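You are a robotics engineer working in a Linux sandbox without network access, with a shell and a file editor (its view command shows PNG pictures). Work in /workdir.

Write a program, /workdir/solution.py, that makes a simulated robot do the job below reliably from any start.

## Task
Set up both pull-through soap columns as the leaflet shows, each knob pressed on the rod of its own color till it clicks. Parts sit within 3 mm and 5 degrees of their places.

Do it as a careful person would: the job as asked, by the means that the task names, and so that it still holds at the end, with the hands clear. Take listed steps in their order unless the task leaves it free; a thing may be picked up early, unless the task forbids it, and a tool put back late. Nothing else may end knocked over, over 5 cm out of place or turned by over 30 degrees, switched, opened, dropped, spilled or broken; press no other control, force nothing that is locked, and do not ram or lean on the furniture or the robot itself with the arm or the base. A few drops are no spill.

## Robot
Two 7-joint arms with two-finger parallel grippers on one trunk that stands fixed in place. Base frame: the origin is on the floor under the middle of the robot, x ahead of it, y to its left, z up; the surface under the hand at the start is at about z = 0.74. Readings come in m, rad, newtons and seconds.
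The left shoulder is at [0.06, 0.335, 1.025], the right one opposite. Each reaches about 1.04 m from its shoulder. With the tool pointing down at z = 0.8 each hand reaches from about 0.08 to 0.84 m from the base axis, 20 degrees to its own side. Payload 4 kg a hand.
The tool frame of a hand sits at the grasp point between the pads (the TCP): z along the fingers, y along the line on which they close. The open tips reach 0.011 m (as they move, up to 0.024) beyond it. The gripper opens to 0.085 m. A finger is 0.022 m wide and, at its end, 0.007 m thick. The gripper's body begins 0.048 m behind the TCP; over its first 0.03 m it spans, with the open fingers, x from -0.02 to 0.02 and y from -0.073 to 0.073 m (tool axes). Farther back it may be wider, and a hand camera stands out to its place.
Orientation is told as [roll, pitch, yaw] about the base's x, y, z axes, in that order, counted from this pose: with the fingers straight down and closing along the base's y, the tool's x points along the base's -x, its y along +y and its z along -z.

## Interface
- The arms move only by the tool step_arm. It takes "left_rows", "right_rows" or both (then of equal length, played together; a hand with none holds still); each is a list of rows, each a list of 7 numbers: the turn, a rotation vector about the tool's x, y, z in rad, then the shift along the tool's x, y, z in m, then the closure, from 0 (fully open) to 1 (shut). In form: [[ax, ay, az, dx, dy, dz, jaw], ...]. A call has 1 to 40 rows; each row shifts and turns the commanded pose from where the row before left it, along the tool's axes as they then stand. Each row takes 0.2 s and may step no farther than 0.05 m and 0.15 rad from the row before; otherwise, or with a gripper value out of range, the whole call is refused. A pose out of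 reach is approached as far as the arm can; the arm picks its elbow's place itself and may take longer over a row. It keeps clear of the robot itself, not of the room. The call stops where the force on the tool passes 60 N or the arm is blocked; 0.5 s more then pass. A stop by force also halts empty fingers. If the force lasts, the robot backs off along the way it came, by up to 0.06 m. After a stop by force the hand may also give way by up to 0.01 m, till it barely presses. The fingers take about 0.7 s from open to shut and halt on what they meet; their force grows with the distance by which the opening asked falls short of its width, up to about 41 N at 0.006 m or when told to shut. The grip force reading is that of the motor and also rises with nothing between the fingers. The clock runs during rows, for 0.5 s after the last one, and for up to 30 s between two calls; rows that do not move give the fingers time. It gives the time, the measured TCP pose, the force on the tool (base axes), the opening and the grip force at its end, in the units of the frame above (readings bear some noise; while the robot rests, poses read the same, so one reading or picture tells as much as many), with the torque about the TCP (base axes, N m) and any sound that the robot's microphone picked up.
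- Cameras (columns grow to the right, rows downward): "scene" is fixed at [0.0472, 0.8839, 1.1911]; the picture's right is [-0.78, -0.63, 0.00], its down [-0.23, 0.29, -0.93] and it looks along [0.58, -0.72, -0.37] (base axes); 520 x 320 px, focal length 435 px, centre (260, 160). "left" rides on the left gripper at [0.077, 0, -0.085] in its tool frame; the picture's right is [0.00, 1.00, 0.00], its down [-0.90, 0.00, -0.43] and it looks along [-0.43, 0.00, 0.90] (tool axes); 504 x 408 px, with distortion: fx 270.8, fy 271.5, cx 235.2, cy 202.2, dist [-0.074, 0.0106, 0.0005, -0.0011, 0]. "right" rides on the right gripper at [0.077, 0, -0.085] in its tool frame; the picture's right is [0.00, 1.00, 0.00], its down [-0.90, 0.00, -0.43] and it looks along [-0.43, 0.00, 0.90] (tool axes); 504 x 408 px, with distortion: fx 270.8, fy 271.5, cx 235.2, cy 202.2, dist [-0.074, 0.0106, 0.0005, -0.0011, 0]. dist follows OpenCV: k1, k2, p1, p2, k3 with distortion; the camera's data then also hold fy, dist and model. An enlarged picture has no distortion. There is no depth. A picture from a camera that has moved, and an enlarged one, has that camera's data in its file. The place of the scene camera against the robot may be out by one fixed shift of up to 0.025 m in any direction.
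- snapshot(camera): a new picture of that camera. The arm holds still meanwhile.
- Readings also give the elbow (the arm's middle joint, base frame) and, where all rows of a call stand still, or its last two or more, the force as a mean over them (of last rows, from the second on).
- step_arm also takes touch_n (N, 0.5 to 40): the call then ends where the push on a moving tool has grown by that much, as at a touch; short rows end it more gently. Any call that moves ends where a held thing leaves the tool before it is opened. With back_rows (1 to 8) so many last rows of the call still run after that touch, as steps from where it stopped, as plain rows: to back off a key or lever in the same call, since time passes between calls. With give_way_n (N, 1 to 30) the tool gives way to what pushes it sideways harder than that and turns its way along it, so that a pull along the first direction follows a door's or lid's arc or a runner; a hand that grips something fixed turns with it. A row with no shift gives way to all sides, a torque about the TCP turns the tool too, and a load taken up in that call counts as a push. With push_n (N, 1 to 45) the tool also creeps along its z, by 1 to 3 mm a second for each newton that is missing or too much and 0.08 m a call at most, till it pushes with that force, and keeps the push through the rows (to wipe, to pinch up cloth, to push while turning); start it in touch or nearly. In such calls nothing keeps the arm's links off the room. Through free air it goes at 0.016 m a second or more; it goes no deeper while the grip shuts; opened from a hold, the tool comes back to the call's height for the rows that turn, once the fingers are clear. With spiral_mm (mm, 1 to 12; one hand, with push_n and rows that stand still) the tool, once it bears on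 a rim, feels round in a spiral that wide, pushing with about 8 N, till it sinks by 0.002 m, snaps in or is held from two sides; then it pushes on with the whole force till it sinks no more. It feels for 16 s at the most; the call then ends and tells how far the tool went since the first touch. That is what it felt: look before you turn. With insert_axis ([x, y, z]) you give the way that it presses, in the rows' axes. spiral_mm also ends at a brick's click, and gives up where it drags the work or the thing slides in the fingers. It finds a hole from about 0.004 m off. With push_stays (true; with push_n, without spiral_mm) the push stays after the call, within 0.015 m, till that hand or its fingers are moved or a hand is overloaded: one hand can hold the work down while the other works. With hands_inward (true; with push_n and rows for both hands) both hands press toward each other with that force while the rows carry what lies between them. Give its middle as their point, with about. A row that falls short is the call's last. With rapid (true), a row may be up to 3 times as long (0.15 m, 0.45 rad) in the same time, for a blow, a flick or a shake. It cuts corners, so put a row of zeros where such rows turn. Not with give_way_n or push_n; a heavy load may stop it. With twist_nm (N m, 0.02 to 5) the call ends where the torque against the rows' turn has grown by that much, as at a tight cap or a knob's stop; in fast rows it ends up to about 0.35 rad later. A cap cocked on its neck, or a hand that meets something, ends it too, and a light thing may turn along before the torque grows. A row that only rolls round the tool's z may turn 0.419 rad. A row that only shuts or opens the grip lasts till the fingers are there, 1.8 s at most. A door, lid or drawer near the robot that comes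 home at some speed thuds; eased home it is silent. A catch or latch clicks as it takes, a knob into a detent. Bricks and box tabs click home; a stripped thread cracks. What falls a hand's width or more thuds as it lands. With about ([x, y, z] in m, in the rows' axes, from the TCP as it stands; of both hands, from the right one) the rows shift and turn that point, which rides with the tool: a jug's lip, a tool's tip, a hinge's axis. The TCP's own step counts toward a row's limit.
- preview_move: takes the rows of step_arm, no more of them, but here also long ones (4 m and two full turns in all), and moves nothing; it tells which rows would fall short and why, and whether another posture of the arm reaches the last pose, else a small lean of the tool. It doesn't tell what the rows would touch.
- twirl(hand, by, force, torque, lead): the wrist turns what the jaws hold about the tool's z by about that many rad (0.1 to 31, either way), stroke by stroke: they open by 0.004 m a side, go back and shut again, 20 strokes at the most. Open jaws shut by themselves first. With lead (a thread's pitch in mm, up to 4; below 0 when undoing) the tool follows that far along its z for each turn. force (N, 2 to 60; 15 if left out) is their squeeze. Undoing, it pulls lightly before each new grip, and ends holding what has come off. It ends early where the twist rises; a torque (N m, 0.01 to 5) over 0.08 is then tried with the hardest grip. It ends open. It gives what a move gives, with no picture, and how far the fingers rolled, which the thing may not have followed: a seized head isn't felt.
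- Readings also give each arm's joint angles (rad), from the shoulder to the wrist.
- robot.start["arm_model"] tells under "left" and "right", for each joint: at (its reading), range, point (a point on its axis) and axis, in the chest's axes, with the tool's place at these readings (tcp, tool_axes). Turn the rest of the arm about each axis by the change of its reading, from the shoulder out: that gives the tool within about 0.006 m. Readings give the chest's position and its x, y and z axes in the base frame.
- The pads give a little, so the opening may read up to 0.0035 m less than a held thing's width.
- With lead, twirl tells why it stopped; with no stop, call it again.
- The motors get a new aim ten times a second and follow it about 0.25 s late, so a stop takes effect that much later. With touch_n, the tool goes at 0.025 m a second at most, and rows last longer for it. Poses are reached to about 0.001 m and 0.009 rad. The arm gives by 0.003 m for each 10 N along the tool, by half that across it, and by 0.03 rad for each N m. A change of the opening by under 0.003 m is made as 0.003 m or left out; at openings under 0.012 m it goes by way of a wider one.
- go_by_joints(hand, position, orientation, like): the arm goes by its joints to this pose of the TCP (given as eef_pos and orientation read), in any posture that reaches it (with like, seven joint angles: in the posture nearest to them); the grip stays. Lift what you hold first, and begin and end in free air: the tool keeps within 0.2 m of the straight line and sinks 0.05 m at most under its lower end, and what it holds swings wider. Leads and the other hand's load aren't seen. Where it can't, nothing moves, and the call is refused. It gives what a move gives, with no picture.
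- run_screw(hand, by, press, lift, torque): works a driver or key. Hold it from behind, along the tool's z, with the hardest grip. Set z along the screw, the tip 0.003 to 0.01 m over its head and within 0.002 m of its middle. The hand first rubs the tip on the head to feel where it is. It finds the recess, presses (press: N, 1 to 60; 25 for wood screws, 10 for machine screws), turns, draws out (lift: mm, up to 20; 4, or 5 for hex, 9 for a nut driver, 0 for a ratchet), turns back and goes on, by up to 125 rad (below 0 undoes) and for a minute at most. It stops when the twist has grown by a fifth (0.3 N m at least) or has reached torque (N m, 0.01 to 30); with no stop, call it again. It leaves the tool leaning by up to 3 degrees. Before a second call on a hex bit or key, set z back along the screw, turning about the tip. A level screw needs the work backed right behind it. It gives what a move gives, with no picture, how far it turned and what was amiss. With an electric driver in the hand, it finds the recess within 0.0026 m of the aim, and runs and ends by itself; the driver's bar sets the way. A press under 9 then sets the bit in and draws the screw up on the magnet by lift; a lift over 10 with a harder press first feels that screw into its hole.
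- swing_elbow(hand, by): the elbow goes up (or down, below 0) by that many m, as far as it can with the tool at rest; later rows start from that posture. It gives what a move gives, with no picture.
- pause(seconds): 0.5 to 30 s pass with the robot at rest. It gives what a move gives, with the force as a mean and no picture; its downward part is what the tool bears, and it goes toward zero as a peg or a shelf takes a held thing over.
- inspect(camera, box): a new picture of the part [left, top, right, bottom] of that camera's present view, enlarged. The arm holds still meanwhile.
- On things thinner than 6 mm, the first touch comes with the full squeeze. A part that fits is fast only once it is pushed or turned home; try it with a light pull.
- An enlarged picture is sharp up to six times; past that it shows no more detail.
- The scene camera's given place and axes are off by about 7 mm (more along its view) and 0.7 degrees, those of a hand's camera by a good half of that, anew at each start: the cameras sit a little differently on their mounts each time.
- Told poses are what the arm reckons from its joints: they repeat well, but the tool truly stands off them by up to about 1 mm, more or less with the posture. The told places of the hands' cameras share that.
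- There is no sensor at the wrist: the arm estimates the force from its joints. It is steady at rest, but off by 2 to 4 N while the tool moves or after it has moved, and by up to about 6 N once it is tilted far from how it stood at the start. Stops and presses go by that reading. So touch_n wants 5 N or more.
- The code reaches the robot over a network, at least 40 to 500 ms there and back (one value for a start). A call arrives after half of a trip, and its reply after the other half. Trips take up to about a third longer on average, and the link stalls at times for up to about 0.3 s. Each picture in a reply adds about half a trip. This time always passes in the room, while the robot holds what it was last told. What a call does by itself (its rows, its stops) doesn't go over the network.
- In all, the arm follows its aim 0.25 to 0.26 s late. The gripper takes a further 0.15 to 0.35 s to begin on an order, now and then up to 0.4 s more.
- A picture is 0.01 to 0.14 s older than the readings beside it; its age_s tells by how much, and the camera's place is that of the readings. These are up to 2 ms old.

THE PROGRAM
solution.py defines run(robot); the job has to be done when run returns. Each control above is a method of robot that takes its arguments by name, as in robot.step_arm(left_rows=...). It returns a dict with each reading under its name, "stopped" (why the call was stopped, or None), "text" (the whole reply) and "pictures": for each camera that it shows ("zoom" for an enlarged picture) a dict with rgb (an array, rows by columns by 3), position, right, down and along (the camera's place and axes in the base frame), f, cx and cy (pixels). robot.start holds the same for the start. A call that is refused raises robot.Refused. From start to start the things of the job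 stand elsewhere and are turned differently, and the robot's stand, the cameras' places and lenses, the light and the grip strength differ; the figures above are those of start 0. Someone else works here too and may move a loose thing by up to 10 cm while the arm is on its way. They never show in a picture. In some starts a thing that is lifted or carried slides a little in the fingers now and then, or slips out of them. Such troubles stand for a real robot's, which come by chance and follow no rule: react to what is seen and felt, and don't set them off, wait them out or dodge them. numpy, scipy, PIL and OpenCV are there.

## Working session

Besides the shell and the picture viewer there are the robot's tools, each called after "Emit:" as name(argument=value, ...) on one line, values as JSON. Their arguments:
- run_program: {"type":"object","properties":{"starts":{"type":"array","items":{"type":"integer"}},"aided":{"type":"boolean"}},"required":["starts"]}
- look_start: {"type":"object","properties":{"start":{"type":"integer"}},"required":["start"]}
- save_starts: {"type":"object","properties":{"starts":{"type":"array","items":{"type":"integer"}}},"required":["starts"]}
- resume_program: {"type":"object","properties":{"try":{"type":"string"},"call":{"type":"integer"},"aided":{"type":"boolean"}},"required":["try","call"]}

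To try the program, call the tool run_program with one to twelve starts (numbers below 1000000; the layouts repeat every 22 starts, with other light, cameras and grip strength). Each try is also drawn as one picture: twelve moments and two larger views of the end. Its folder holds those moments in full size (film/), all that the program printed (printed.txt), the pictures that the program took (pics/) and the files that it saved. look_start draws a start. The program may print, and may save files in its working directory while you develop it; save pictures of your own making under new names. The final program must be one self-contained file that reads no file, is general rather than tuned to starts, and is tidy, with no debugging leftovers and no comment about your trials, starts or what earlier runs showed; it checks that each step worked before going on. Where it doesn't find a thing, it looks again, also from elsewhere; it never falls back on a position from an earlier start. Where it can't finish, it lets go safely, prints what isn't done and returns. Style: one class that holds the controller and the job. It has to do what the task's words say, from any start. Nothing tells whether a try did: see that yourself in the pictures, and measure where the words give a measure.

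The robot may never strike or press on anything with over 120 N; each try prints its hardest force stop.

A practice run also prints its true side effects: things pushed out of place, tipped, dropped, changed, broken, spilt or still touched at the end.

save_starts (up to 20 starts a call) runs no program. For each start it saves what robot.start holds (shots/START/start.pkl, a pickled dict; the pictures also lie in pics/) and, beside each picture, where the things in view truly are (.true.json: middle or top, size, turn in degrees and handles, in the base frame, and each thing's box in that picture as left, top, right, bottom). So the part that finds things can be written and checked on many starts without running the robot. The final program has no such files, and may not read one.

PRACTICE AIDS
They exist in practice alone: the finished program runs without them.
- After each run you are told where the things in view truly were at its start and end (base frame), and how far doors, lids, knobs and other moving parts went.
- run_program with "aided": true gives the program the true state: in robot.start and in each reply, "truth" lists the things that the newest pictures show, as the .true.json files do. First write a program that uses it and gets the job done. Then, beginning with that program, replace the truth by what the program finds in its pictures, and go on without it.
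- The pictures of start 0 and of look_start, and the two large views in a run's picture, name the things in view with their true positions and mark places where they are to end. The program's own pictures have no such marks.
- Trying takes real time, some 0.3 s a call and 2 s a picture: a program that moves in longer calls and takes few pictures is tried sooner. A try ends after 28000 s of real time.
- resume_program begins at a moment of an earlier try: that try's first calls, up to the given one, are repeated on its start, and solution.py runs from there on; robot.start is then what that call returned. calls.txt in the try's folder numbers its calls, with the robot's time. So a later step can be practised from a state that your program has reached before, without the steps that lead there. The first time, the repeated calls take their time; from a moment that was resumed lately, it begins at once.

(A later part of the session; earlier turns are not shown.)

```bash
cd /workdir && ls && ls runs/010_start0 && wc -l src/*.py && cat runs/010_start0/log.txt | cut -c1-220 | head -300
```

```text
dev
pics
runs
shots
solution.py
src
start0
calls.txt
ev.pkl
film
film.png
log.txt
pics
printed.txt
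solution.py
   620 src/a_vision.py
   795 src/b_job.py
  1415 src/full.py
  2830 total
   0.0 === advance cup orange -1 real 0
   0.0   #1 r n12  [349.6, -450.0, 1050.0] F [1.2, -0.9, -1.3] w 85.1 j [1.8, 0.0, 1.3, 2.7]
   3.1   #2 l n3  [419.9, 160.6, 1029.7] F [1.0, 1.3, 1.0] w 85.1 j [1.6, 0.2, 1.3, 2.6]
   4.6   #6 l n9  [620.1, 179.6, 1029.6] F [2.5, 0.8, 3.0] w 85.1 j [0.9, 0.3, 1.6, 2.6]
   8.8   #10 l n9  [609.9, 380.6, 1030.9] F [1.0, 2.8, 3.4] w 85.1 j [1.1, 0.3, 1.5, 2.6]
  13.0   #14 l n8  [379.6, 369.5, 1029.8] F [1.3, 2.2, 1.1] w 85.1 j [1.8, 0.0, 1.2, 2.7]
  17.0   #18 l n7  [349.4, 450.0, 1050.3] F [1.6, 1.1, 1.0] w 85.1 j [1.8, 0.0, 1.3, 2.7]
  20.8   #19 r n10  [420.3, -159.9, 1029.9] F [-0.6, -2.8, -0.5] w 85.1 j [1.6, 0.3, 1.3, 2.4]
  23.6   #23 r n7  [620.8, -180.2, 1029.9] F [-0.5, -1.0, -1.0] w 85.1 j [0.9, 0.5, 1.6, 2.5]
  27.6   #27 r n7  [610.0, -380.7, 1030.0] F [0.9, 0.1, -0.6] w 85.1 j [1.1, 0.4, 1.5, 2.5]
  31.3   #31 r n8  [379.6, -369.9, 1029.6] F [2.4, 0.0, 0.2] w 85.1 j [1.8, 0.1, 1.2, 2.6]
  35.3 find leaflet m0.89 [924.0, -15.3, 739.5] t0.1 h-15.4 [1.8s ev3]
  35.3 find stand m0.67 [597.0, 74.9, 746.3] t0.6 h94.0 [1.8s ev6]
  35.3   #36 r n15  [545.3, 64.7, 969.6] F [1.2, 0.5, -1.2] w 85.1 j [0.8, 0.6, 1.6, 2.4]
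  44.7   #39 r n17  [531.2, 88.9, 965.3] F [1.1, -1.0, 0.3] w 85.1 j [1.3, 0.5, 1.0, 0.9]
  49.9   #42 r n17  [576.0, 47.3, 973.7] F [0.1, -0.2, 0.3] w 85.1 j [1.4, 0.2, 0.7, -0.3]
  55.0   #45 r n18  [578.1, 53.5, 974.5] F [-0.2, -0.6, -0.7] w 85.1 j [1.0, 0.1, 1.3, -1.6]
  60.4   fit[6] calibrate stand m0.85 rel [-7.3, -6.2, -7.3] t0.6 h-0.8
  60.4   fit[7] calibrate stand m0.90 rel [-4.6, -1.6, -9.1] t0.3 h-0.8
  60.4   fit[8] calibrate stand m0.89 rel [2.0, -3.3, -7.1] t0.4 h-0.8
  60.4   fit[9] calibrate stand m0.90 rel [0.6, -9.4, -7.5] t0.3 h-0.8
  60.4 calibrate right [ 3.1  0.1 -1.4] [  0.1   5.6 -12.4] [602.4, 72.5, 740.0] t0.0 h93.9 [0.6s ev10]
  60.4   #47 r n34  [350.3, -450.5, 1049.6] F [1.0, 0.5, -0.4] w 85.1 j [1.8, -0.0, 1.3, 2.7]
  68.9   #49 l n14  [550.4, 70.6, 962.6] F [1.2, 2.8, 1.7] w 85.1 j [1.2, 0.4, 1.3, 2.4]
  72.9   #52 l n17  [542.6, 45.7, 958.9] F [0.6, 2.7, 0.5] w 85.1 j [1.6, 0.3, 0.8, 1.0]
  78.1   #55 l n17  [575.3, 95.9, 967.5] F [0.0, 2.3, 1.6] w 85.1 j [1.7, -0.0, 0.6, -0.1]
  83.3   #58 l n18  [578.2, 88.8, 967.7] F [1.1, 1.1, 1.8] w 85.1 j [1.3, -0.1, 1.1, -1.5]
  88.6   fit[10] calibrate stand m0.84 rel [3.5, 6.1, 8.6] t0.2 h-0.4
  88.6   fit[11] calibrate stand m0.88 rel [-0.7, 5.9, 7.8] t0.1 h-0.4
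  88.6   fit[12] calibrate stand m0.88 rel [1.3, 0.7, 9.8] t0.1 h-0.4
  88.6   fit[13] calibrate stand m0.91 rel [4.1, -0.3, 9.4] t0.0 h-0.3
  88.6 calibrate left [-1.3  0.7  9.6] [-0.1  0.2 -4.5] [601.2, 74.4, 740.1] t0.0 h93.8 [0.7s ev14]
  88.6 find board m0.87 [540.7, 366.6, 739.6] t0.1 h92.9 [2.1s ev19]
  88.6 find board m0.69 [552.1, -236.1, 740.0] t0.0 h91.0 [1.8s ev22]
  88.6 find cup m0.83 [516.1, 395.3, 745.8] t0.6 h-0.0 [0.8s ev25]
  88.6 find cup m0.80 [391.7, -133.5, 743.6] t10.1 h-0.0 [0.8s ev28]
  88.6 find yoke m0.82 [662.3, 438.1, 747.1] t0.4 h60.2 [2.4s ev31]
  88.6 find rod m0.60 [589.3, -339.6, 746.4] t0.4 h0.0 [2.7s ev37]
  88.6 find rod m0.66 [543.5, 315.7, 749.4] t4.6 h0.1 [0.8s ev40]
  88.6 find guide m0.72 [401.3, 427.1, 747.4] t0.3 h-0.2 [0.8s ev43]
  88.6 find guide m0.64 [698.1, -323.5, 745.8] t0.4 h-0.4 [0.8s ev46]
  88.6 find knob m0.89 [478.5, -171.6, 745.2] t1.9 h0.1 [0.8s ev49]
  88.6 find knob m0.61 [570.3, -119.3, 739.4] t9.7 h-0.9 [1.0s ev52]
  88.6 find ring m0.79 [552.3, -186.6, 738.7] t0.0 h0.0 [0.8s ev55]
  88.6 find ring m0.43 [543.6, 316.1, 740.6] t0.0 h0.0 [0.7s ev58]
  88.6 find tube m0.58 [626.5, 264.8, 744.4] t0.8 h0.0 [1.5s ev63]
  88.6 find tube m0.73 [330.5, -13.6, 765.7] t88.3 h179.4 [4.6s ev73]
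  88.6 survey 
   leaflet white [919.5, -6.9, 744.9] t0.2 h-14.7
   stand brown [601.2, 74.4, 740.1] t0.1 h93.8
   board tan [540.7, 366.6, 739.6] t0.1 h92.9
   board tan [552.1, -236.1, 740.0] t0.0 h91.0
   cup orange [516.1, 395.3, 745.8] t0.6 h-0.0
   cup orange [391.7, -133.5, 743.6] t10.1 h-0.0
   yoke black [662.3, 438.1, 747.1] t0.4 h60.2
   rod teal [589.3, -339.6, 746.4] t0.4 h0.0
   rod pink [543.5, 315.7, 749.4] t4.6 h0.1
   guide white [401.3, 427.1, 747.4] t0.3 h-0.2
   guide white [698.1, -323.5, 745.8] t0.4 h-0.4
   knob teal [478.5, -171.6, 745.2] t1.9 h0.1
   knob pink [570.3, -119.3, 739.4] t9.7 h-0.9
   ring brown [552.3, -186.6, 738.7] t0.0 h0.0
   ring brown [543.6, 316.1, 740.6] t0.0 h0.0
   tube None [626.5, 264.8, 744.4] t0.8 h0.0
   tube None [330.5, -13.6, 765.7] t88.3 h179.4 [28.4s ev73]
  88.6   #60 l n36  [350.3, 450.6, 1050.1] F [2.0, 1.2, 0.9] w 85.1 j [1.8, -0.0, 1.3, 2.7]
 120.7 plan cup right cost 0.15 lean 0 open 76 roll 2.0->1.9 seat [0.3s ev73]
 120.7   #62 r n11  [380.6, -133.4, 929.1] F [-0.1, -1.4, 0.5] w 76.5 j [2.1, 0.2, 0.7, 1.0]
 124.2 measure cup m0.86 [391.3, -133.6, 744.4] t10.2 h-0.2 [0.1s ev76]
 124.2 plan cup right cost 0.11 lean 0 open 76 roll 2.0->1.9 seat [0.2s ev76]
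 124.2   #66 r n5  [380.6, -134.2, 804.4] F [0.7, -1.6, 0.6] w 76.5 j [2.2, 0.4, 0.3, 0.8]
 127.8 measure cup m0.82 [391.9, -133.6, 744.7] t10.2 h-0.2 [0.1s ev78]
 127.8 plan cup right cost 0.11 lean 0 open 76 roll 2.0->1.9 seat [0.2s ev78]
 127.8   #70 r n2  [383.1, -133.7, 792.9] F [0.5, -1.1, 1.6] w 76.5 j [2.2, 0.4, 0.3, 0.8]
 130.8   #71 r n7 {'touch_n': 8} [387.0, -133.9, 772.7] F [0.6, -1.1, 2.3] w 76.5 j [2.2, 0.4, 0.2, 0.8]
 133.0   #72 r n1  [387.0, -133.9, 773.0] F [0.6, -1.2, 2.4] w 58.9 j [2.2, 0.4, 0.2, 0.8]
 135.1   #73 r n3  [387.0, -133.8, 797.3] F [-0.3, -1.7, -0.6] w 58.9 j [2.2, 0.4, 0.3, 0.8]
 136.6   #74 r n17  [604.6, 10.7, 808.9] F [1.0, -1.6, 0.3] w 58.9 j [1.0, 0.2, 1.1, 1.1]
 140.8   fit[78] locate_stand stand m0.81 rel [-2.4, -1.0, 0.0] t0.1 h0.2
 140.8 measure_load cup m0.71 in tool [0.0, 1.0, -27.7] t1.4 h-0.0 [0.1s ev80]
 140.8   #77 r n8  [606.3, 8.2, 807.4] F [1.1, 0.5, 0.5] w 58.9 j [0.9, 0.2, 1.2, 1.1]
 144.6   #78 r n3  [606.1, 8.3, 796.7] F [0.8, -0.7, -0.5] w 58.9 j [0.9, 0.2, 1.2, 1.1]
 146.0   #79 r n10 {'touch_n': 8} [607.0, 8.9, 784.7] F [-1.3, -1.7, 3.2] w 58.9 j [1.0, 0.2, 1.2, 1.1]
 148.8 release cup rel [-63.4, -0.5, 17.0] t0.0 h-171.9
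 148.8   #80 r n1  [606.6, 8.7, 783.3] F [-0.2, -0.5, -0.3] w 71.5 j [1.0, 0.2, 1.2, 1.1]
 150.2   #81 r n4  [606.0, 8.1, 838.9] F [0.2, -1.5, -1.2] w 71.5 j [0.9, 0.2, 1.3, 1.1]
 151.9   fit[80] locate_stand stand m0.87 rel [0.1, 0.2, -0.0] t0.0 h-0.0
 151.9   fit[82] confirm cup m0.81 rel [-63.6, -0.2, 16.9] t0.1 h-0.0
 151.9 confirm cup OK [0.2s ev83]
 151.9 === advance cup orange 1 real 233
 151.9   #84 r n21  [349.4, -450.5, 1049.6] F [1.1, -1.7, 0.1] w 85.1 j [1.8, 0.0, 1.3, 2.7]
 158.4 plan cup left cost 0.06 lean 0 open 76 roll 1.0->1.7 seat [0.2s ev83]
 158.4   #86 l n8  [516.3, 395.9, 929.4] F [2.3, 0.5, -0.5] w 76.5 j [1.6, -0.2, 1.1, 2.3]
 161.2 measure cup m0.89 [518.0, 395.3, 746.5] t0.1 h-0.1 [0.1s ev88]
 161.2 plan cup left cost 0.03 lean 0 open 76 roll 1.0->1.7 seat [0.3s ev88]
 161.2   #90 l n5  [518.1, 394.9, 807.4] F [0.4, 1.3, 1.4] w 76.5 j [1.8, -0.2, 0.7, 2.4]
 165.1 measure cup m0.02 [528.8, 399.9, 775.2] t173.6 h-0.3 [0.3s ev97]
 165.1 find cup m0.87 [563.4, 418.6, 746.5] t0.2 h-0.0 [0.2s ev100]
 165.1 plan cup left cost 0.40 lean 0 open 76 roll 1.7->2.3 seat [0.3s ev100]
 165.1   #94 l n13  [564.1, 419.0, 807.0] F [1.2, 3.2, 2.2] w 76.5 j [1.6, -0.4, 0.9, 1.8]
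 170.9 measure cup m0.80 [563.7, 418.3, 746.9] t0.0 h-0.0 [0.1s ev103]
 170.9 plan cup left cost 0.00 lean 0 open 76 roll 1.7->2.3 seat [0.2s ev103]
 170.9   #98 l n2  [563.6, 417.7, 796.0] F [0.0, 1.0, 2.0] w 76.5 j [1.6, -0.4, 0.8, 1.8]
 173.9   #99 l n7 {'touch_n': 8} [563.9, 418.9, 774.9] F [-0.4, 2.9, 2.7] w 76.5 j [1.6, -0.5, 0.8, 1.8]
 176.1   #100 l n1  [564.2, 418.9, 775.3] F [-0.2, 3.5, 1.9] w 59.2 j [1.6, -0.5, 0.8, 1.8]
 178.1   #101 l n3  [564.0, 418.8, 800.8] F [0.5, 0.9, 2.5] w 59.2 j [1.6, -0.4, 0.9, 1.8]
 179.6   #102 l n24  [598.1, 135.9, 808.6] F [1.6, 1.0, 2.6] w 59.2 j [1.4, -0.4, 1.0, 1.2]
 185.3   fit[103] locate_stand stand m0.86 rel [2.2, -0.3, 0.3] t0.2 h-0.2
 185.3 measure_load cup m0.77 in tool [-0.6, -0.7, -28.5] t0.1 h-0.0 [0.1s ev105]
 185.3   #105 l n8  [597.4, 138.6, 808.9] F [2.1, -1.1, 1.2] w 59.2 j [1.4, -0.5, 1.0, 1.2]
 189.0   #106 l n3  [597.7, 138.1, 797.7] F [2.4, 0.1, 2.1] w 59.2 j [1.4, -0.5, 1.0, 1.2]
 190.4   #107 l n10 {'touch_n': 8} [597.8, 138.9, 786.0] F [0.5, 1.9, 4.7] w 59.2 j [1.4, -0.5, 1.0, 1.2]
 193.2 release cup rel [64.3, -0.5, 17.0] t0.1 h14.8
 193.2   #108 l n1  [597.8, 139.1, 784.0] F [1.5, 2.0, 1.4] w 72.0 j [1.4, -0.5, 1.0, 1.2]
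 194.7   #109 l n4  [597.3, 139.0, 840.1] F [1.3, 0.7, 0.2] w 72.0 j [1.3, -0.4, 1.1, 1.2]
 196.4   fit[105] locate_stand stand m0.89 rel [-0.1, -0.1, 0.0] t0.1 h0.1
 196.4   fit[106] confirm cup m0.86 rel [64.4, -0.6, 17.1] t0.1 h0.0
 196.4 confirm cup OK [0.2s ev107]
 196.4 === advance yoke black 0 real 301
 196.4 plan yoke left cost 0.73 lean 0 open 41 roll 0.9->2.1 seat [0.1s ev107]
 196.4   #113 l n14  [662.5, 438.4, 929.7] F [1.1, 2.0, 2.1] w 41.3 j [1.0, -0.2, 1.4, 2.4]
 201.6 measure yoke m0.89 [664.1, 438.2, 746.5] t0.3 h60.2 [0.1s ev108]
 201.6 plan yoke left cost 0.66 lean 0 open 41 roll 0.9->2.1 seat [0.1s ev108]
 201.6   #117 l n5  [663.6, 437.8, 801.8] F [0.0, 2.3, 1.6] w 41.3 j [1.2, -0.3, 1.1, 2.4]
 205.1 measure yoke m0.79 [664.2, 438.2, 746.8] t0.3 h60.2 [0.1s ev109]
 205.1 plan yoke left cost 0.66 lean 0 open 41 roll 0.9->2.1 seat [0.1s ev109]
 205.1   #121 l n2  [664.0, 438.3, 789.5] F [1.6, 0.7, 1.7] w 41.3 j [1.2, -0.3, 1.0, 2.5]
 208.0   #122 l n5 {'touch_n': 8} [664.9, 437.3, 772.9] F [0.1, 1.6, 0.4] w 41.3 j [1.2, -0.3, 1.0, 2.5]
 209.9   #123 l n1  [664.7, 437.4, 772.7] F [0.0, 1.9, 1.1] w 24.0 j [1.2, -0.3, 1.0, 2.5]
 211.3   #124 l n3  [664.9, 437.8, 798.3] F [-1.0, -0.2, 0.0] w 24.0 j [1.2, -0.3, 1.1, 2.4]
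 212.8   #125 l n21  [602.5, 74.2, 858.0] F [2.5, 0.4, 2.0] w 24.0 j [1.2, -0.4, 1.2, 1.3]
 217.8   fit[109] locate_stand stand m0.88 rel [0.9, 0.7, 0.1] t0.0 h0.0
 217.8 measure_load yoke m0.88 in tool [-0.3, -0.2, -25.9] t0.2 h0.3 [0.1s ev111]
 217.8   #128 l n2  [601.4, 75.1, 857.7] F [2.8, 0.0, 2.0] w 24.0 j [1.2, -0.4, 1.2, 1.3]
 220.3   #129 l n3  [601.7, 74.9, 846.6] F [1.4, 0.8, 0.9] w 24.0 j [1.2, -0.4, 1.1, 1.3]
 221.8   #130 l n12 {'touch_n': 8} [601.4, 74.7, 832.8] F [0.3, -2.0, 7.7] w 24.0 j [1.2, -0.4, 1.1, 1.3]
 225.0 release yoke rel [-0.5, 0.3, 66.3] t0.2 h-0.2
 225.0   #131 l n1  [601.4, 74.7, 832.7] F [1.2, 0.3, 2.7] w 36.0 j [1.2, -0.4, 1.1, 1.3]
 227.3   #132 l n4  [601.7, 75.6, 881.5] F [0.8, 0.3, 1.0] w 36.0 j [1.1, -0.4, 1.2, 1.3]
 228.9   fit[111] locate_stand stand m0.88 rel [-0.9, -0.1, -0.2] t0.1 h-0.0
 228.9   fit[112] confirm yoke m0.83 rel [0.6, 0.2, 66.5] t0.2 h-0.1
 228.9 confirm yoke OK [0.2s ev113]
 228.9 === advance tube None 1 real 357
 228.9 plan tube left cost 0.01 lean 0 open 69 roll 1.7->2.0 seat [0.2s ev113]
 228.9   #136 l n10  [624.6, 266.9, 930.3] F [1.6, 1.0, 1.1] w 69.1 j [1.2, -0.3, 1.3, 1.6]
 233.5 measure tube m0.71 [626.7, 265.4, 746.0] t0.3 h-0.2 [0.4s ev120]
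 233.5 plan tube left cost 0.00 lean 0 open 69 roll 1.7->2.0 seat [0.2s ev120]
 233.5   #140 l n3  [625.8, 266.1, 879.2] F [0.0, 2.2, 3.2] w 69.1 j [1.3, -0.4, 1.1, 1.6]
 237.0 measure tube m0.67 [626.6, 265.5, 745.8] t0.3 h0.4 [0.4s ev126]
 237.0 plan tube left cost 0.00 lean 0 open 69 roll 1.8->2.0 seat [0.2s ev126]
 237.0   #144 l n2  [625.6, 266.3, 865.8] F [0.9, 2.4, 1.7] w 69.1 j [1.3, -0.4, 1.1, 1.7]
 240.1   #145 l n8 {'touch_n': 8} [627.0, 265.5, 833.2] F [2.7, 1.3, 2.1] w 69.1 j [1.3, -0.4, 1.0, 1.7]
 242.6   #146 l n1  [627.4, 265.2, 833.6] F [2.8, 0.9, 2.2] w 51.5 j [1.3, -0.4, 1.0, 1.7]
 244.5   #147 l n3  [627.7, 265.9, 858.5] F [1.8, -0.3, 1.0] w 51.5 j [1.3, -0.4, 1.1, 1.7]
 245.9   #148 l n10  [597.4, 137.9, 917.8] F [2.1, 1.4, -0.5] w 51.5 j [1.2, -0.3, 1.2, 1.4]
 248.8   fit[126] locate_stand stand m0.89 rel [-0.0, -0.3, -0.4] t0.1 h0.1
 248.8 measure_load tube m0.64 in tool [0.5, 0.1, -86.8] t0.4 h-0.0 [0.1s ev128]
 248.8   fit[128] entries yoke m0.89 rel [0.8, 0.2, 66.8] t0.2 h-0.1
 248.8   fit[129] entries cup m0.00 rel [64.0, 0.0, 18.0] t0.0 h0.0
 248.8   #153 l n2  [597.5, 138.1, 918.2] F [2.1, 1.4, -0.3] w 51.5 j [1.2, -0.3, 1.2, 1.4]
 252.4   #154 l n3  [597.3, 138.8, 906.1] F [1.6, 0.3, -0.8] w 51.5 j [1.3, -0.3, 1.2, 1.4]
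 254.0   #155 l n30 {'touch_n': 8} [599.0, 137.5, 848.4] F [1.2, 0.2, 4.5] w 51.5 j [1.3, -0.4, 1.1, 1.4]
 260.9 release tube rel [63.5, -1.3, 21.5] t0.1 h-0.3
 260.9   #156 l n1  [599.0, 137.8, 846.6] F [2.3, -0.1, 1.4] w 63.7 j [1.3, -0.4, 1.1, 1.4]
 262.3   #157 l n5  [598.9, 137.5, 914.8] F [0.2, 2.2, 1.2] w 63.7 j [1.2, -0.3, 1.2, 1.4]
 264.2   fit[130] locate_stand stand m0.89 rel [0.1, 0.0, 0.3] t0.0 h-0.0
 264.2   fit[132] confirm tube m0.74 rel [60.8, -2.1, 21.6] t1.7 h-0.0
 264.2 confirm tube OK [0.2s ev133]
 264.2 === advance tube None -1 real 416
 264.2   #160 l n16  [349.3, 449.9, 1048.6] F [0.3, 1.8, 1.5] w 85.1 j [1.8, -0.0, 1.3, 2.7]
 270.9 plan tube right cost 3.29 lean 50 open 69 roll 1.5->0.9 spot [1.4s ev133]
 270.9   #162 r n16  [259.6, -13.9, 930.4] F [-1.3, -1.6, 2.0] w 69.1 j [2.2, -0.1, 0.5, 2.0]
 275.5 measure tube m0.36 [172.2, -26.8, 707.1] t46.7 h0.6 [0.2s ev144]
 275.5 find tube NONE [1.5s ev154]
 275.5 TROUBLE RuntimeError('the tube is no longer where it was')
 275.5 === advance tube None -1 real 435
 275.5   #165 r n16  [349.8, -450.1, 1049.4] F [-0.2, 0.2, -0.9] w 85.1 j [1.8, 0.0, 1.3, 2.7]
 282.8   #166 l n9  [454.4, 194.2, 1029.2] F [1.9, 0.5, 1.1] w 85.1 j [1.6, -0.1, 1.3, 2.8]
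 285.5   #170 l n9  [654.4, 215.4, 1028.7] F [0.2, 0.2, 0.8] w 85.1 j [0.8, -0.2, 1.6, 2.8]
 289.7   #174 l n9  [645.2, 415.7, 1029.1] F [1.6, 1.8, 0.1] w 85.1 j [0.9, -0.2, 1.6, 2.9]
 293.8   #178 l n10  [415.0, 404.8, 1029.8] F [1.9, 0.8, 1.6] w 85.1 j [1.8, -0.1, 1.2, 2.8]
 298.2   #182 l n4  [349.5, 449.3, 1050.1] F [-0.1, 3.1, 2.2] w 85.1 j [1.8, -0.0, 1.3, 2.7]
 301.4   #183 r n9  [455.8, -194.6, 1029.4] F [0.2, -1.6, -1.2] w 85.1 j [1.6, 0.1, 1.3, 2.6]
 304.1   #187 r n9  [654.9, -215.3, 1029.2] F [-1.6, -1.3, -0.5] w 85.1 j [0.8, 0.2, 1.6, 2.6]
 308.3   #191 r n9  [645.2, -415.8, 1029.8] F [0.1, 0.8, -0.1] w 85.1 j [0.9, 0.2, 1.6, 2.6]
 312.6   #195 r n10  [414.5, -404.7, 1029.6] F [2.2, 0.1, 0.4] w 85.1 j [1.7, 0.1, 1.2, 2.7]
 317.1 find tube m0.46 [662.9, -127.5, 744.0] t1.1 h-0.0 [3.7s ev176]
 317.1 survey 
   leaflet white [919.0, -8.0, 746.3] t0.2 h-14.8
   stand brown [602.4, 73.9, 738.7] t0.2 h93.8
   board tan [541.1, 366.8, 739.6] t0.1 h93.0
   board tan [551.9, -236.0, 739.5] t0.1 h91.0
   cup orange [598.7, 138.3, 755.9] t0.2 h93.8
   cup orange [606.8, 10.5, 755.6] t0.2 h93.8
   yoke black [601.9, 74.5, 805.3] t0.2 h93.7
   rod teal [588.8, -339.3, 746.7] t0.8 h-0.0
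   rod pink [543.9, 316.8, 748.4] t0.2 h0.0
   guide white [401.9, 427.1, 747.7] t0.4 h-0.1
   guide white [697.6, -323.6, 746.1] t1.5 h-0.1
   knob teal [478.5, -171.4, 746.5] t9.5 h0.2
   knob pink [571.6, -117.0, 740.8] t1.5 h-0.8
   ring brown [551.3, -186.5, 740.3] t0.0 h0.0
   ring brown [544.4, 316.5, 740.8] t0.0 h0.0
   tube None [600.4, 134.7, 760.4] t1.7 h93.8
   tube None [662.9, -127.5, 744.0] t1.1 h-0.0 [5.9s ev176]
 317.1 plan tube right cost 0.01 lean 0 open 69 roll 0.9->1.2 seat [0.2s ev176]
 317.1   #200 r n13  [662.5, -129.6, 929.7] F [-0.6, -1.9, 0.8] w 69.1 j [0.9, 0.3, 1.4, 2.1]
 328.1 measure tube m0.64 [662.5, -130.0, 745.2] t0.4 h0.5 [0.3s ev185]
 328.1 plan tube right cost 0.01 lean 0 open 69 roll 0.9->1.2 seat [0.2s ev185]
 328.1   #204 r n3  [663.2, -131.4, 878.1] F [-0.6, -0.2, -0.4] w 69.1 j [0.9, 0.3, 1.3, 2.1]
 331.5 measure tube m0.61 [662.7, -129.8, 745.4] t0.4 h-0.4 [0.4s ev192]
 331.5 plan tube right cost 0.01 lean 0 open 69 roll 0.9->1.2 seat [0.2s ev192]
 331.5   #208 r n2  [663.2, -130.4, 866.1] F [0.5, 0.1, 1.1] w 69.1 j [1.0, 0.3, 1.3, 2.1]
 334.7   #209 r n8 {'touch_n': 8} [663.4, -130.5, 832.1] F [0.3, 0.3, 2.0] w 69.1 j [1.0, 0.3, 1.2, 2.1]
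 337.1   #210 r n1  [663.4, -130.4, 832.1] F [-0.1, -0.4, 1.0] w 51.5 j [1.0, 0.3, 1.2, 2.1]
 339.1   #211 r n3  [662.5, -129.7, 857.2] F [-0.5, -0.5, -1.1] w 51.5 j [1.0, 0.3, 1.2, 2.1]
 340.5   #212 r n11  [606.0, 9.9, 916.2] F [0.2, -2.1, 0.7] w 51.5 j [0.8, 0.3, 1.4, 1.9]
 343.6   fit[192] locate_stand stand m0.83 rel [-1.5, 0.4, 1.9] t0.3 h0.0
 343.6 measure_load tube m0.39 in tool [0.3, -0.5, -86.3] t0.2 h-0.0 [0.4s ev215]
 343.6   fit[215] entries yoke m0.80 rel [0.0, -0.1, 66.0] t0.5 h-0.7
 343.6   fit[216] entries cup m0.00 rel [-65.9, -3.6, 17.1] t0.3 h-0.0
 343.6   #217 r n2  [606.7, 8.9, 918.1] F [0.8, 0.8, -0.7] w 51.5 j [0.8, 0.3, 1.4, 1.9]
 347.5   #218 r n3  [606.4, 8.6, 906.9] F [0.8, -0.1, 0.9] w 51.5 j [0.8, 0.3, 1.4, 1.9]
 348.9   #219 r n30 {'touch_n': 8} [607.4, 9.0, 847.2] F [-0.6, -1.7, 2.9] w 51.5 j [0.9, 0.3, 1.3, 1.9]
 355.9 release tube rel [-63.8, -0.5, 20.3] t0.1 h-128.1
 355.9   #220 r n1  [607.1, 8.7, 846.0] F [-0.2, -0.7, 0.8] w 63.7 j [0.9, 0.3, 1.3, 1.9]
 357.3   #221 r n5  [606.8, 9.1, 914.6] F [-0.2, -1.4, 0.2] w 63.7 j [0.8, 0.3, 1.4, 1.9]
 359.2   fit[217] locate_stand stand m0.86 rel [0.1, -0.1, -0.2] t0.1 h-0.1
 359.2   fit[220] confirm tube m0.65 rel [-62.3, 1.6, 21.2] t1.2 h-0.0
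 359.2 confirm tube OK [0.2s ev221]
 359.2 === advance rod teal -1 real 570
 359.2 plan rod right cost 0.30 lean 0 open 25 roll 0.6->1.2 seat [0.2s ev221]
 359.2   #225 r n14  [589.5, -336.6, 939.4] F [1.6, 0.5, 0.3] w 25.6 j [1.3, 0.2, 1.2, 2.4]
 364.6 measure rod m0.84 [589.3, -339.9, 746.1] t0.0 h0.0 [0.1s ev223]
 364.6 plan rod right cost 0.30 lean 0 open 25 roll 0.6->1.2 seat [0.3s ev223]
 364.6   #229 r n2  [589.0, -339.5, 918.2] F [2.4, -0.8, -0.3] w 25.6 j [1.4, 0.3, 1.1, 2.4]
 367.7 measure rod m0.81 [589.3, -339.9, 745.9] t0.1 h0.0 [0.1s ev225]
 367.7 plan rod right cost 0.30 lean 0 open 25 roll 0.6->1.2 seat [0.4s ev225]
 367.7   #233 r n2  [589.1, -339.7, 906.0] F [1.2, -2.0, 1.5] w 25.6 j [1.4, 0.3, 1.1, 2.4]
 370.8   #234 r n10 {'touch_n': 8} [589.3, -340.0, 870.9] F [1.4, -2.1, 1.1] w 25.6 j [1.5, 0.3, 1.0, 2.4]
 373.7   #235 r n1  [589.4, -339.9, 871.2] F [1.4, -2.1, 1.2] w 8.0 j [1.5, 0.3, 1.0, 2.4]
 375.3   #236 r n3  [589.4, -339.7, 897.3] F [1.0, -1.9, -1.6] w 8.0 j [1.4, 0.2, 1.1, 2.4]
 376.7   #237 r n19  [630.5, -8.2, 994.0] F [0.3, -2.1, -0.6] w 8.0 j [0.5, 0.3, 1.7, 1.9]
 381.5   fit[225] locate_stand stand m0.83 rel [-0.2, 0.2, -0.2] t0.0 h0.1
 381.5 measure_load rod m0.80 in tool [-0.0, -0.4, -125.8] t0.6 h-0.0 [0.1s ev227]
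 381.5   fit[227] entries tube m0.81 rel [-63.0, 0.8, 21.3] t0.3 h-0.0
 381.5   #241 r n3  [606.6, 8.4, 994.4] F [1.5, -1.9, -0.4] w 8.0 j [0.6, 0.3, 1.7, 1.9]
 384.6   #242 r n3  [606.8, 8.6, 983.0] F [0.3, -0.6, 1.1] w 8.0 j [0.6, 0.3, 1.6, 1.9]
 386.0   #243 r n30 {'touch_n': 8} [607.2, 8.8, 886.4] F [0.2, 0.3, 4.5] w 8.0 j [0.9, 0.3, 1.4, 1.9]
 392.9 release rod rel [-63.3, 0.6, 20.3] t0.2 h-127.9
 392.9   #244 r n1  [607.1, 8.8, 885.3] F [1.3, 0.7, 0.6] w 20.3 j [0.9, 0.3, 1.3, 1.9]
 394.5   #245 r n5  [606.0, 9.5, 955.9] F [-0.2, -0.9, -1.1] w 20.3 j [0.7, 0.3, 1.5, 1.9]
 396.4   fit[228] locate_stand stand m0.84 rel [0.0, -0.1, 0.1] t0.0 h0.0
 396.4   fit[231] confirm rod m0.66 rel [-63.4, 0.4, 22.2] t0.8 h-0.0
 396.4 confirm rod OK [0.3s ev232]
 396.4 === advance rod pink 1 real 633
 396.4   #248 r n17  [349.0, -450.0, 1049.2] F [0.2, 0.0, -0.1] w 84.8 j [1.8, 0.0, 1.3, 2.7]
 402.1 plan rod left cost 0.00 lean 0 open 25 roll 0.9->1.2 seat [0.2s ev232]
 402.1   #250 l n9  [544.0, 316.9, 940.1] F [1.4, 2.2, 1.7] w 25.6 j [1.5, -0.2, 1.1, 2.4]
 405.1 measure rod m0.83 [545.1, 316.7, 747.0] t0.2 h0.0 [0.1s ev234]
 405.1 plan rod left cost 0.00 lean 0 open 25 roll 0.9->1.2 seat [0.2s ev234]
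 405.1   #254 l n2  [544.3, 316.3, 918.8] F [1.6, 1.2, 0.7] w 25.6 j [1.6, -0.2, 1.1, 2.4]
 408.1 measure rod m0.84 [545.1, 316.7, 747.0] t0.3 h0.0 [0.1s ev236]
 408.1 plan rod left cost 0.00 lean 0 open 25 roll 0.9->1.2 seat [0.2s ev236]
 408.1   #258 l n2  [544.9, 315.8, 906.6] F [0.2, 0.6, 0.9] w 25.6 j [1.6, -0.2, 1.0, 2.4]
 411.1   #259 l n9 {'touch_n': 8} [545.5, 316.2, 873.5] F [-0.1, 0.5, 2.0] w 25.6 j [1.6, -0.2, 0.9, 2.4]
 413.7   #260 l n1  [545.4, 316.2, 873.4] F [0.0, 0.5, 2.0] w 8.0 j [1.6, -0.2, 0.9, 2.4]
 415.3   #261 l n3  [544.6, 316.4, 898.1] F [0.7, 0.0, 1.3] w 8.0 j [1.6, -0.2, 1.0, 2.4]
 416.8   #262 l n13  [617.6, 157.8, 993.9] F [2.3, 2.4, -0.1] w 8.0 j [1.0, -0.2, 1.4, 2.1]
 420.2   fit[236] locate_stand stand m0.86 rel [1.7, -0.2, -0.3] t0.0 h-0.1
 420.2 measure_load rod m0.82 in tool [0.0, 0.8, -126.3] t0.3 h-0.0 [0.1s ev238]
 420.2   fit[238] entries tube m0.90 rel [63.1, -1.1, 21.6] t0.1 h0.0
 420.2   #266 l n3  [599.4, 136.2, 994.1] F [3.1, -1.3, -0.7] w 8.0 j [1.1, -0.2, 1.4, 2.1]
 423.4   #267 l n3  [599.5, 136.3, 982.7] F [1.0, -0.7, 1.0] w 8.0 j [1.1, -0.2, 1.4, 2.1]
 424.8   #268 l n30 {'touch_n': 8} [600.5, 136.0, 888.2] F [-1.1, 0.3, 5.7] w 8.0 j [1.3, -0.2, 1.2, 2.1]
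 431.7 release rod rel [63.0, -2.0, 21.9] t0.1 h-44.9
 431.7   #269 l n1  [600.3, 136.0, 885.2] F [1.9, -0.7, 3.0] w 19.5 j [1.3, -0.2, 1.1, 2.1]
 433.1   #270 l n5  [600.6, 135.9, 955.7] F [0.7, 2.1, 0.5] w 19.5 j [1.1, -0.2, 1.3, 2.1]
 435.0   fit[239] locate_stand stand m0.88 rel [0.2, 0.1, 0.3] t0.1 h0.0
 435.0   fit[241] confirm rod m0.65 rel [62.6, -2.5, 21.3] t0.2 h-0.0
 435.0 confirm rod OK [0.2s ev242]
 435.0 === advance guide white 1 real 693
 435.0 plan guide left cost 1.02 lean 0 open 73 roll 0.6->1.2 seat [0.8s ev242]
 435.0   #274 l n12  [401.4, 427.6, 930.1] F [0.8, 2.1, 2.7] w 73.6 j [2.0, -0.1, 0.9, 2.7]
 440.6 measure guide m0.83 [403.1, 427.4, 746.8] t0.3 h0.0 [0.1s ev243]
 440.6 plan guide left cost 1.02 lean 0 open 73 roll 0.6->1.2 seat [0.9s ev243]
 440.6   #278 l n5  [403.5, 427.6, 807.7] F [0.1, 2.0, 2.2] w 73.6 j [2.1, -0.2, 0.5, 2.8]
 444.9 measure guide m0.84 [403.2, 427.5, 746.9] t0.2 h0.0 [0.1s ev244]
 444.9 plan guide left cost 1.02 lean 0 open 73 roll 0.6->1.2 seat [1.0s ev244]
 444.9   #282 l n2  [403.2, 427.5, 796.0] F [0.8, 2.1, 3.2] w 73.6 j [2.1, -0.2, 0.5, 2.7]
 448.5   #283 l n6 {'touch_n': 8} [403.8, 427.7, 774.1] F [1.6, 1.2, 0.7] w 73.6 j [2.1, -0.1, 0.4, 2.7]
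 450.6   #284 l n1  [403.8, 427.7, 774.5] F [1.5, 1.2, 0.6] w 55.2 j [2.1, -0.1, 0.4, 2.7]
 452.6   #285 l n3  [403.1, 427.3, 798.9] F [0.6, 1.2, 1.2] w 55.2 j [2.1, -0.1, 0.5, 2.7]
 454.1   #286 l n15  [627.9, 171.3, 931.8] F [1.8, 2.2, 2.0] w 55.2 j [1.1, -0.1, 1.3, 2.1]
 458.1   fit[244] locate_stand stand m0.88 rel [-0.2, -0.2, -0.2] t0.1 h0.0
 458.1 measure_load guide m0.74 in tool [-0.3, 0.8, -27.7] t0.1 h0.0 [0.1s ev246]
 458.1   fit[246] entries rod m0.78 rel [62.4, -2.2, 21.9] t0.1 h0.0
 458.1   fit[247] entries tube m0.88 rel [62.4, -1.2, 21.0] t0.3 h-0.0
 458.1   #291 l n3  [601.3, 135.4, 932.4] F [0.8, -0.1, 0.9] w 55.2 j [1.2, -0.1, 1.3, 2.0]
 461.9   #292 l n3  [600.8, 135.8, 920.4] F [0.0, 0.6, 1.2] w 55.2 j [1.2, -0.1, 1.2, 2.0]
```

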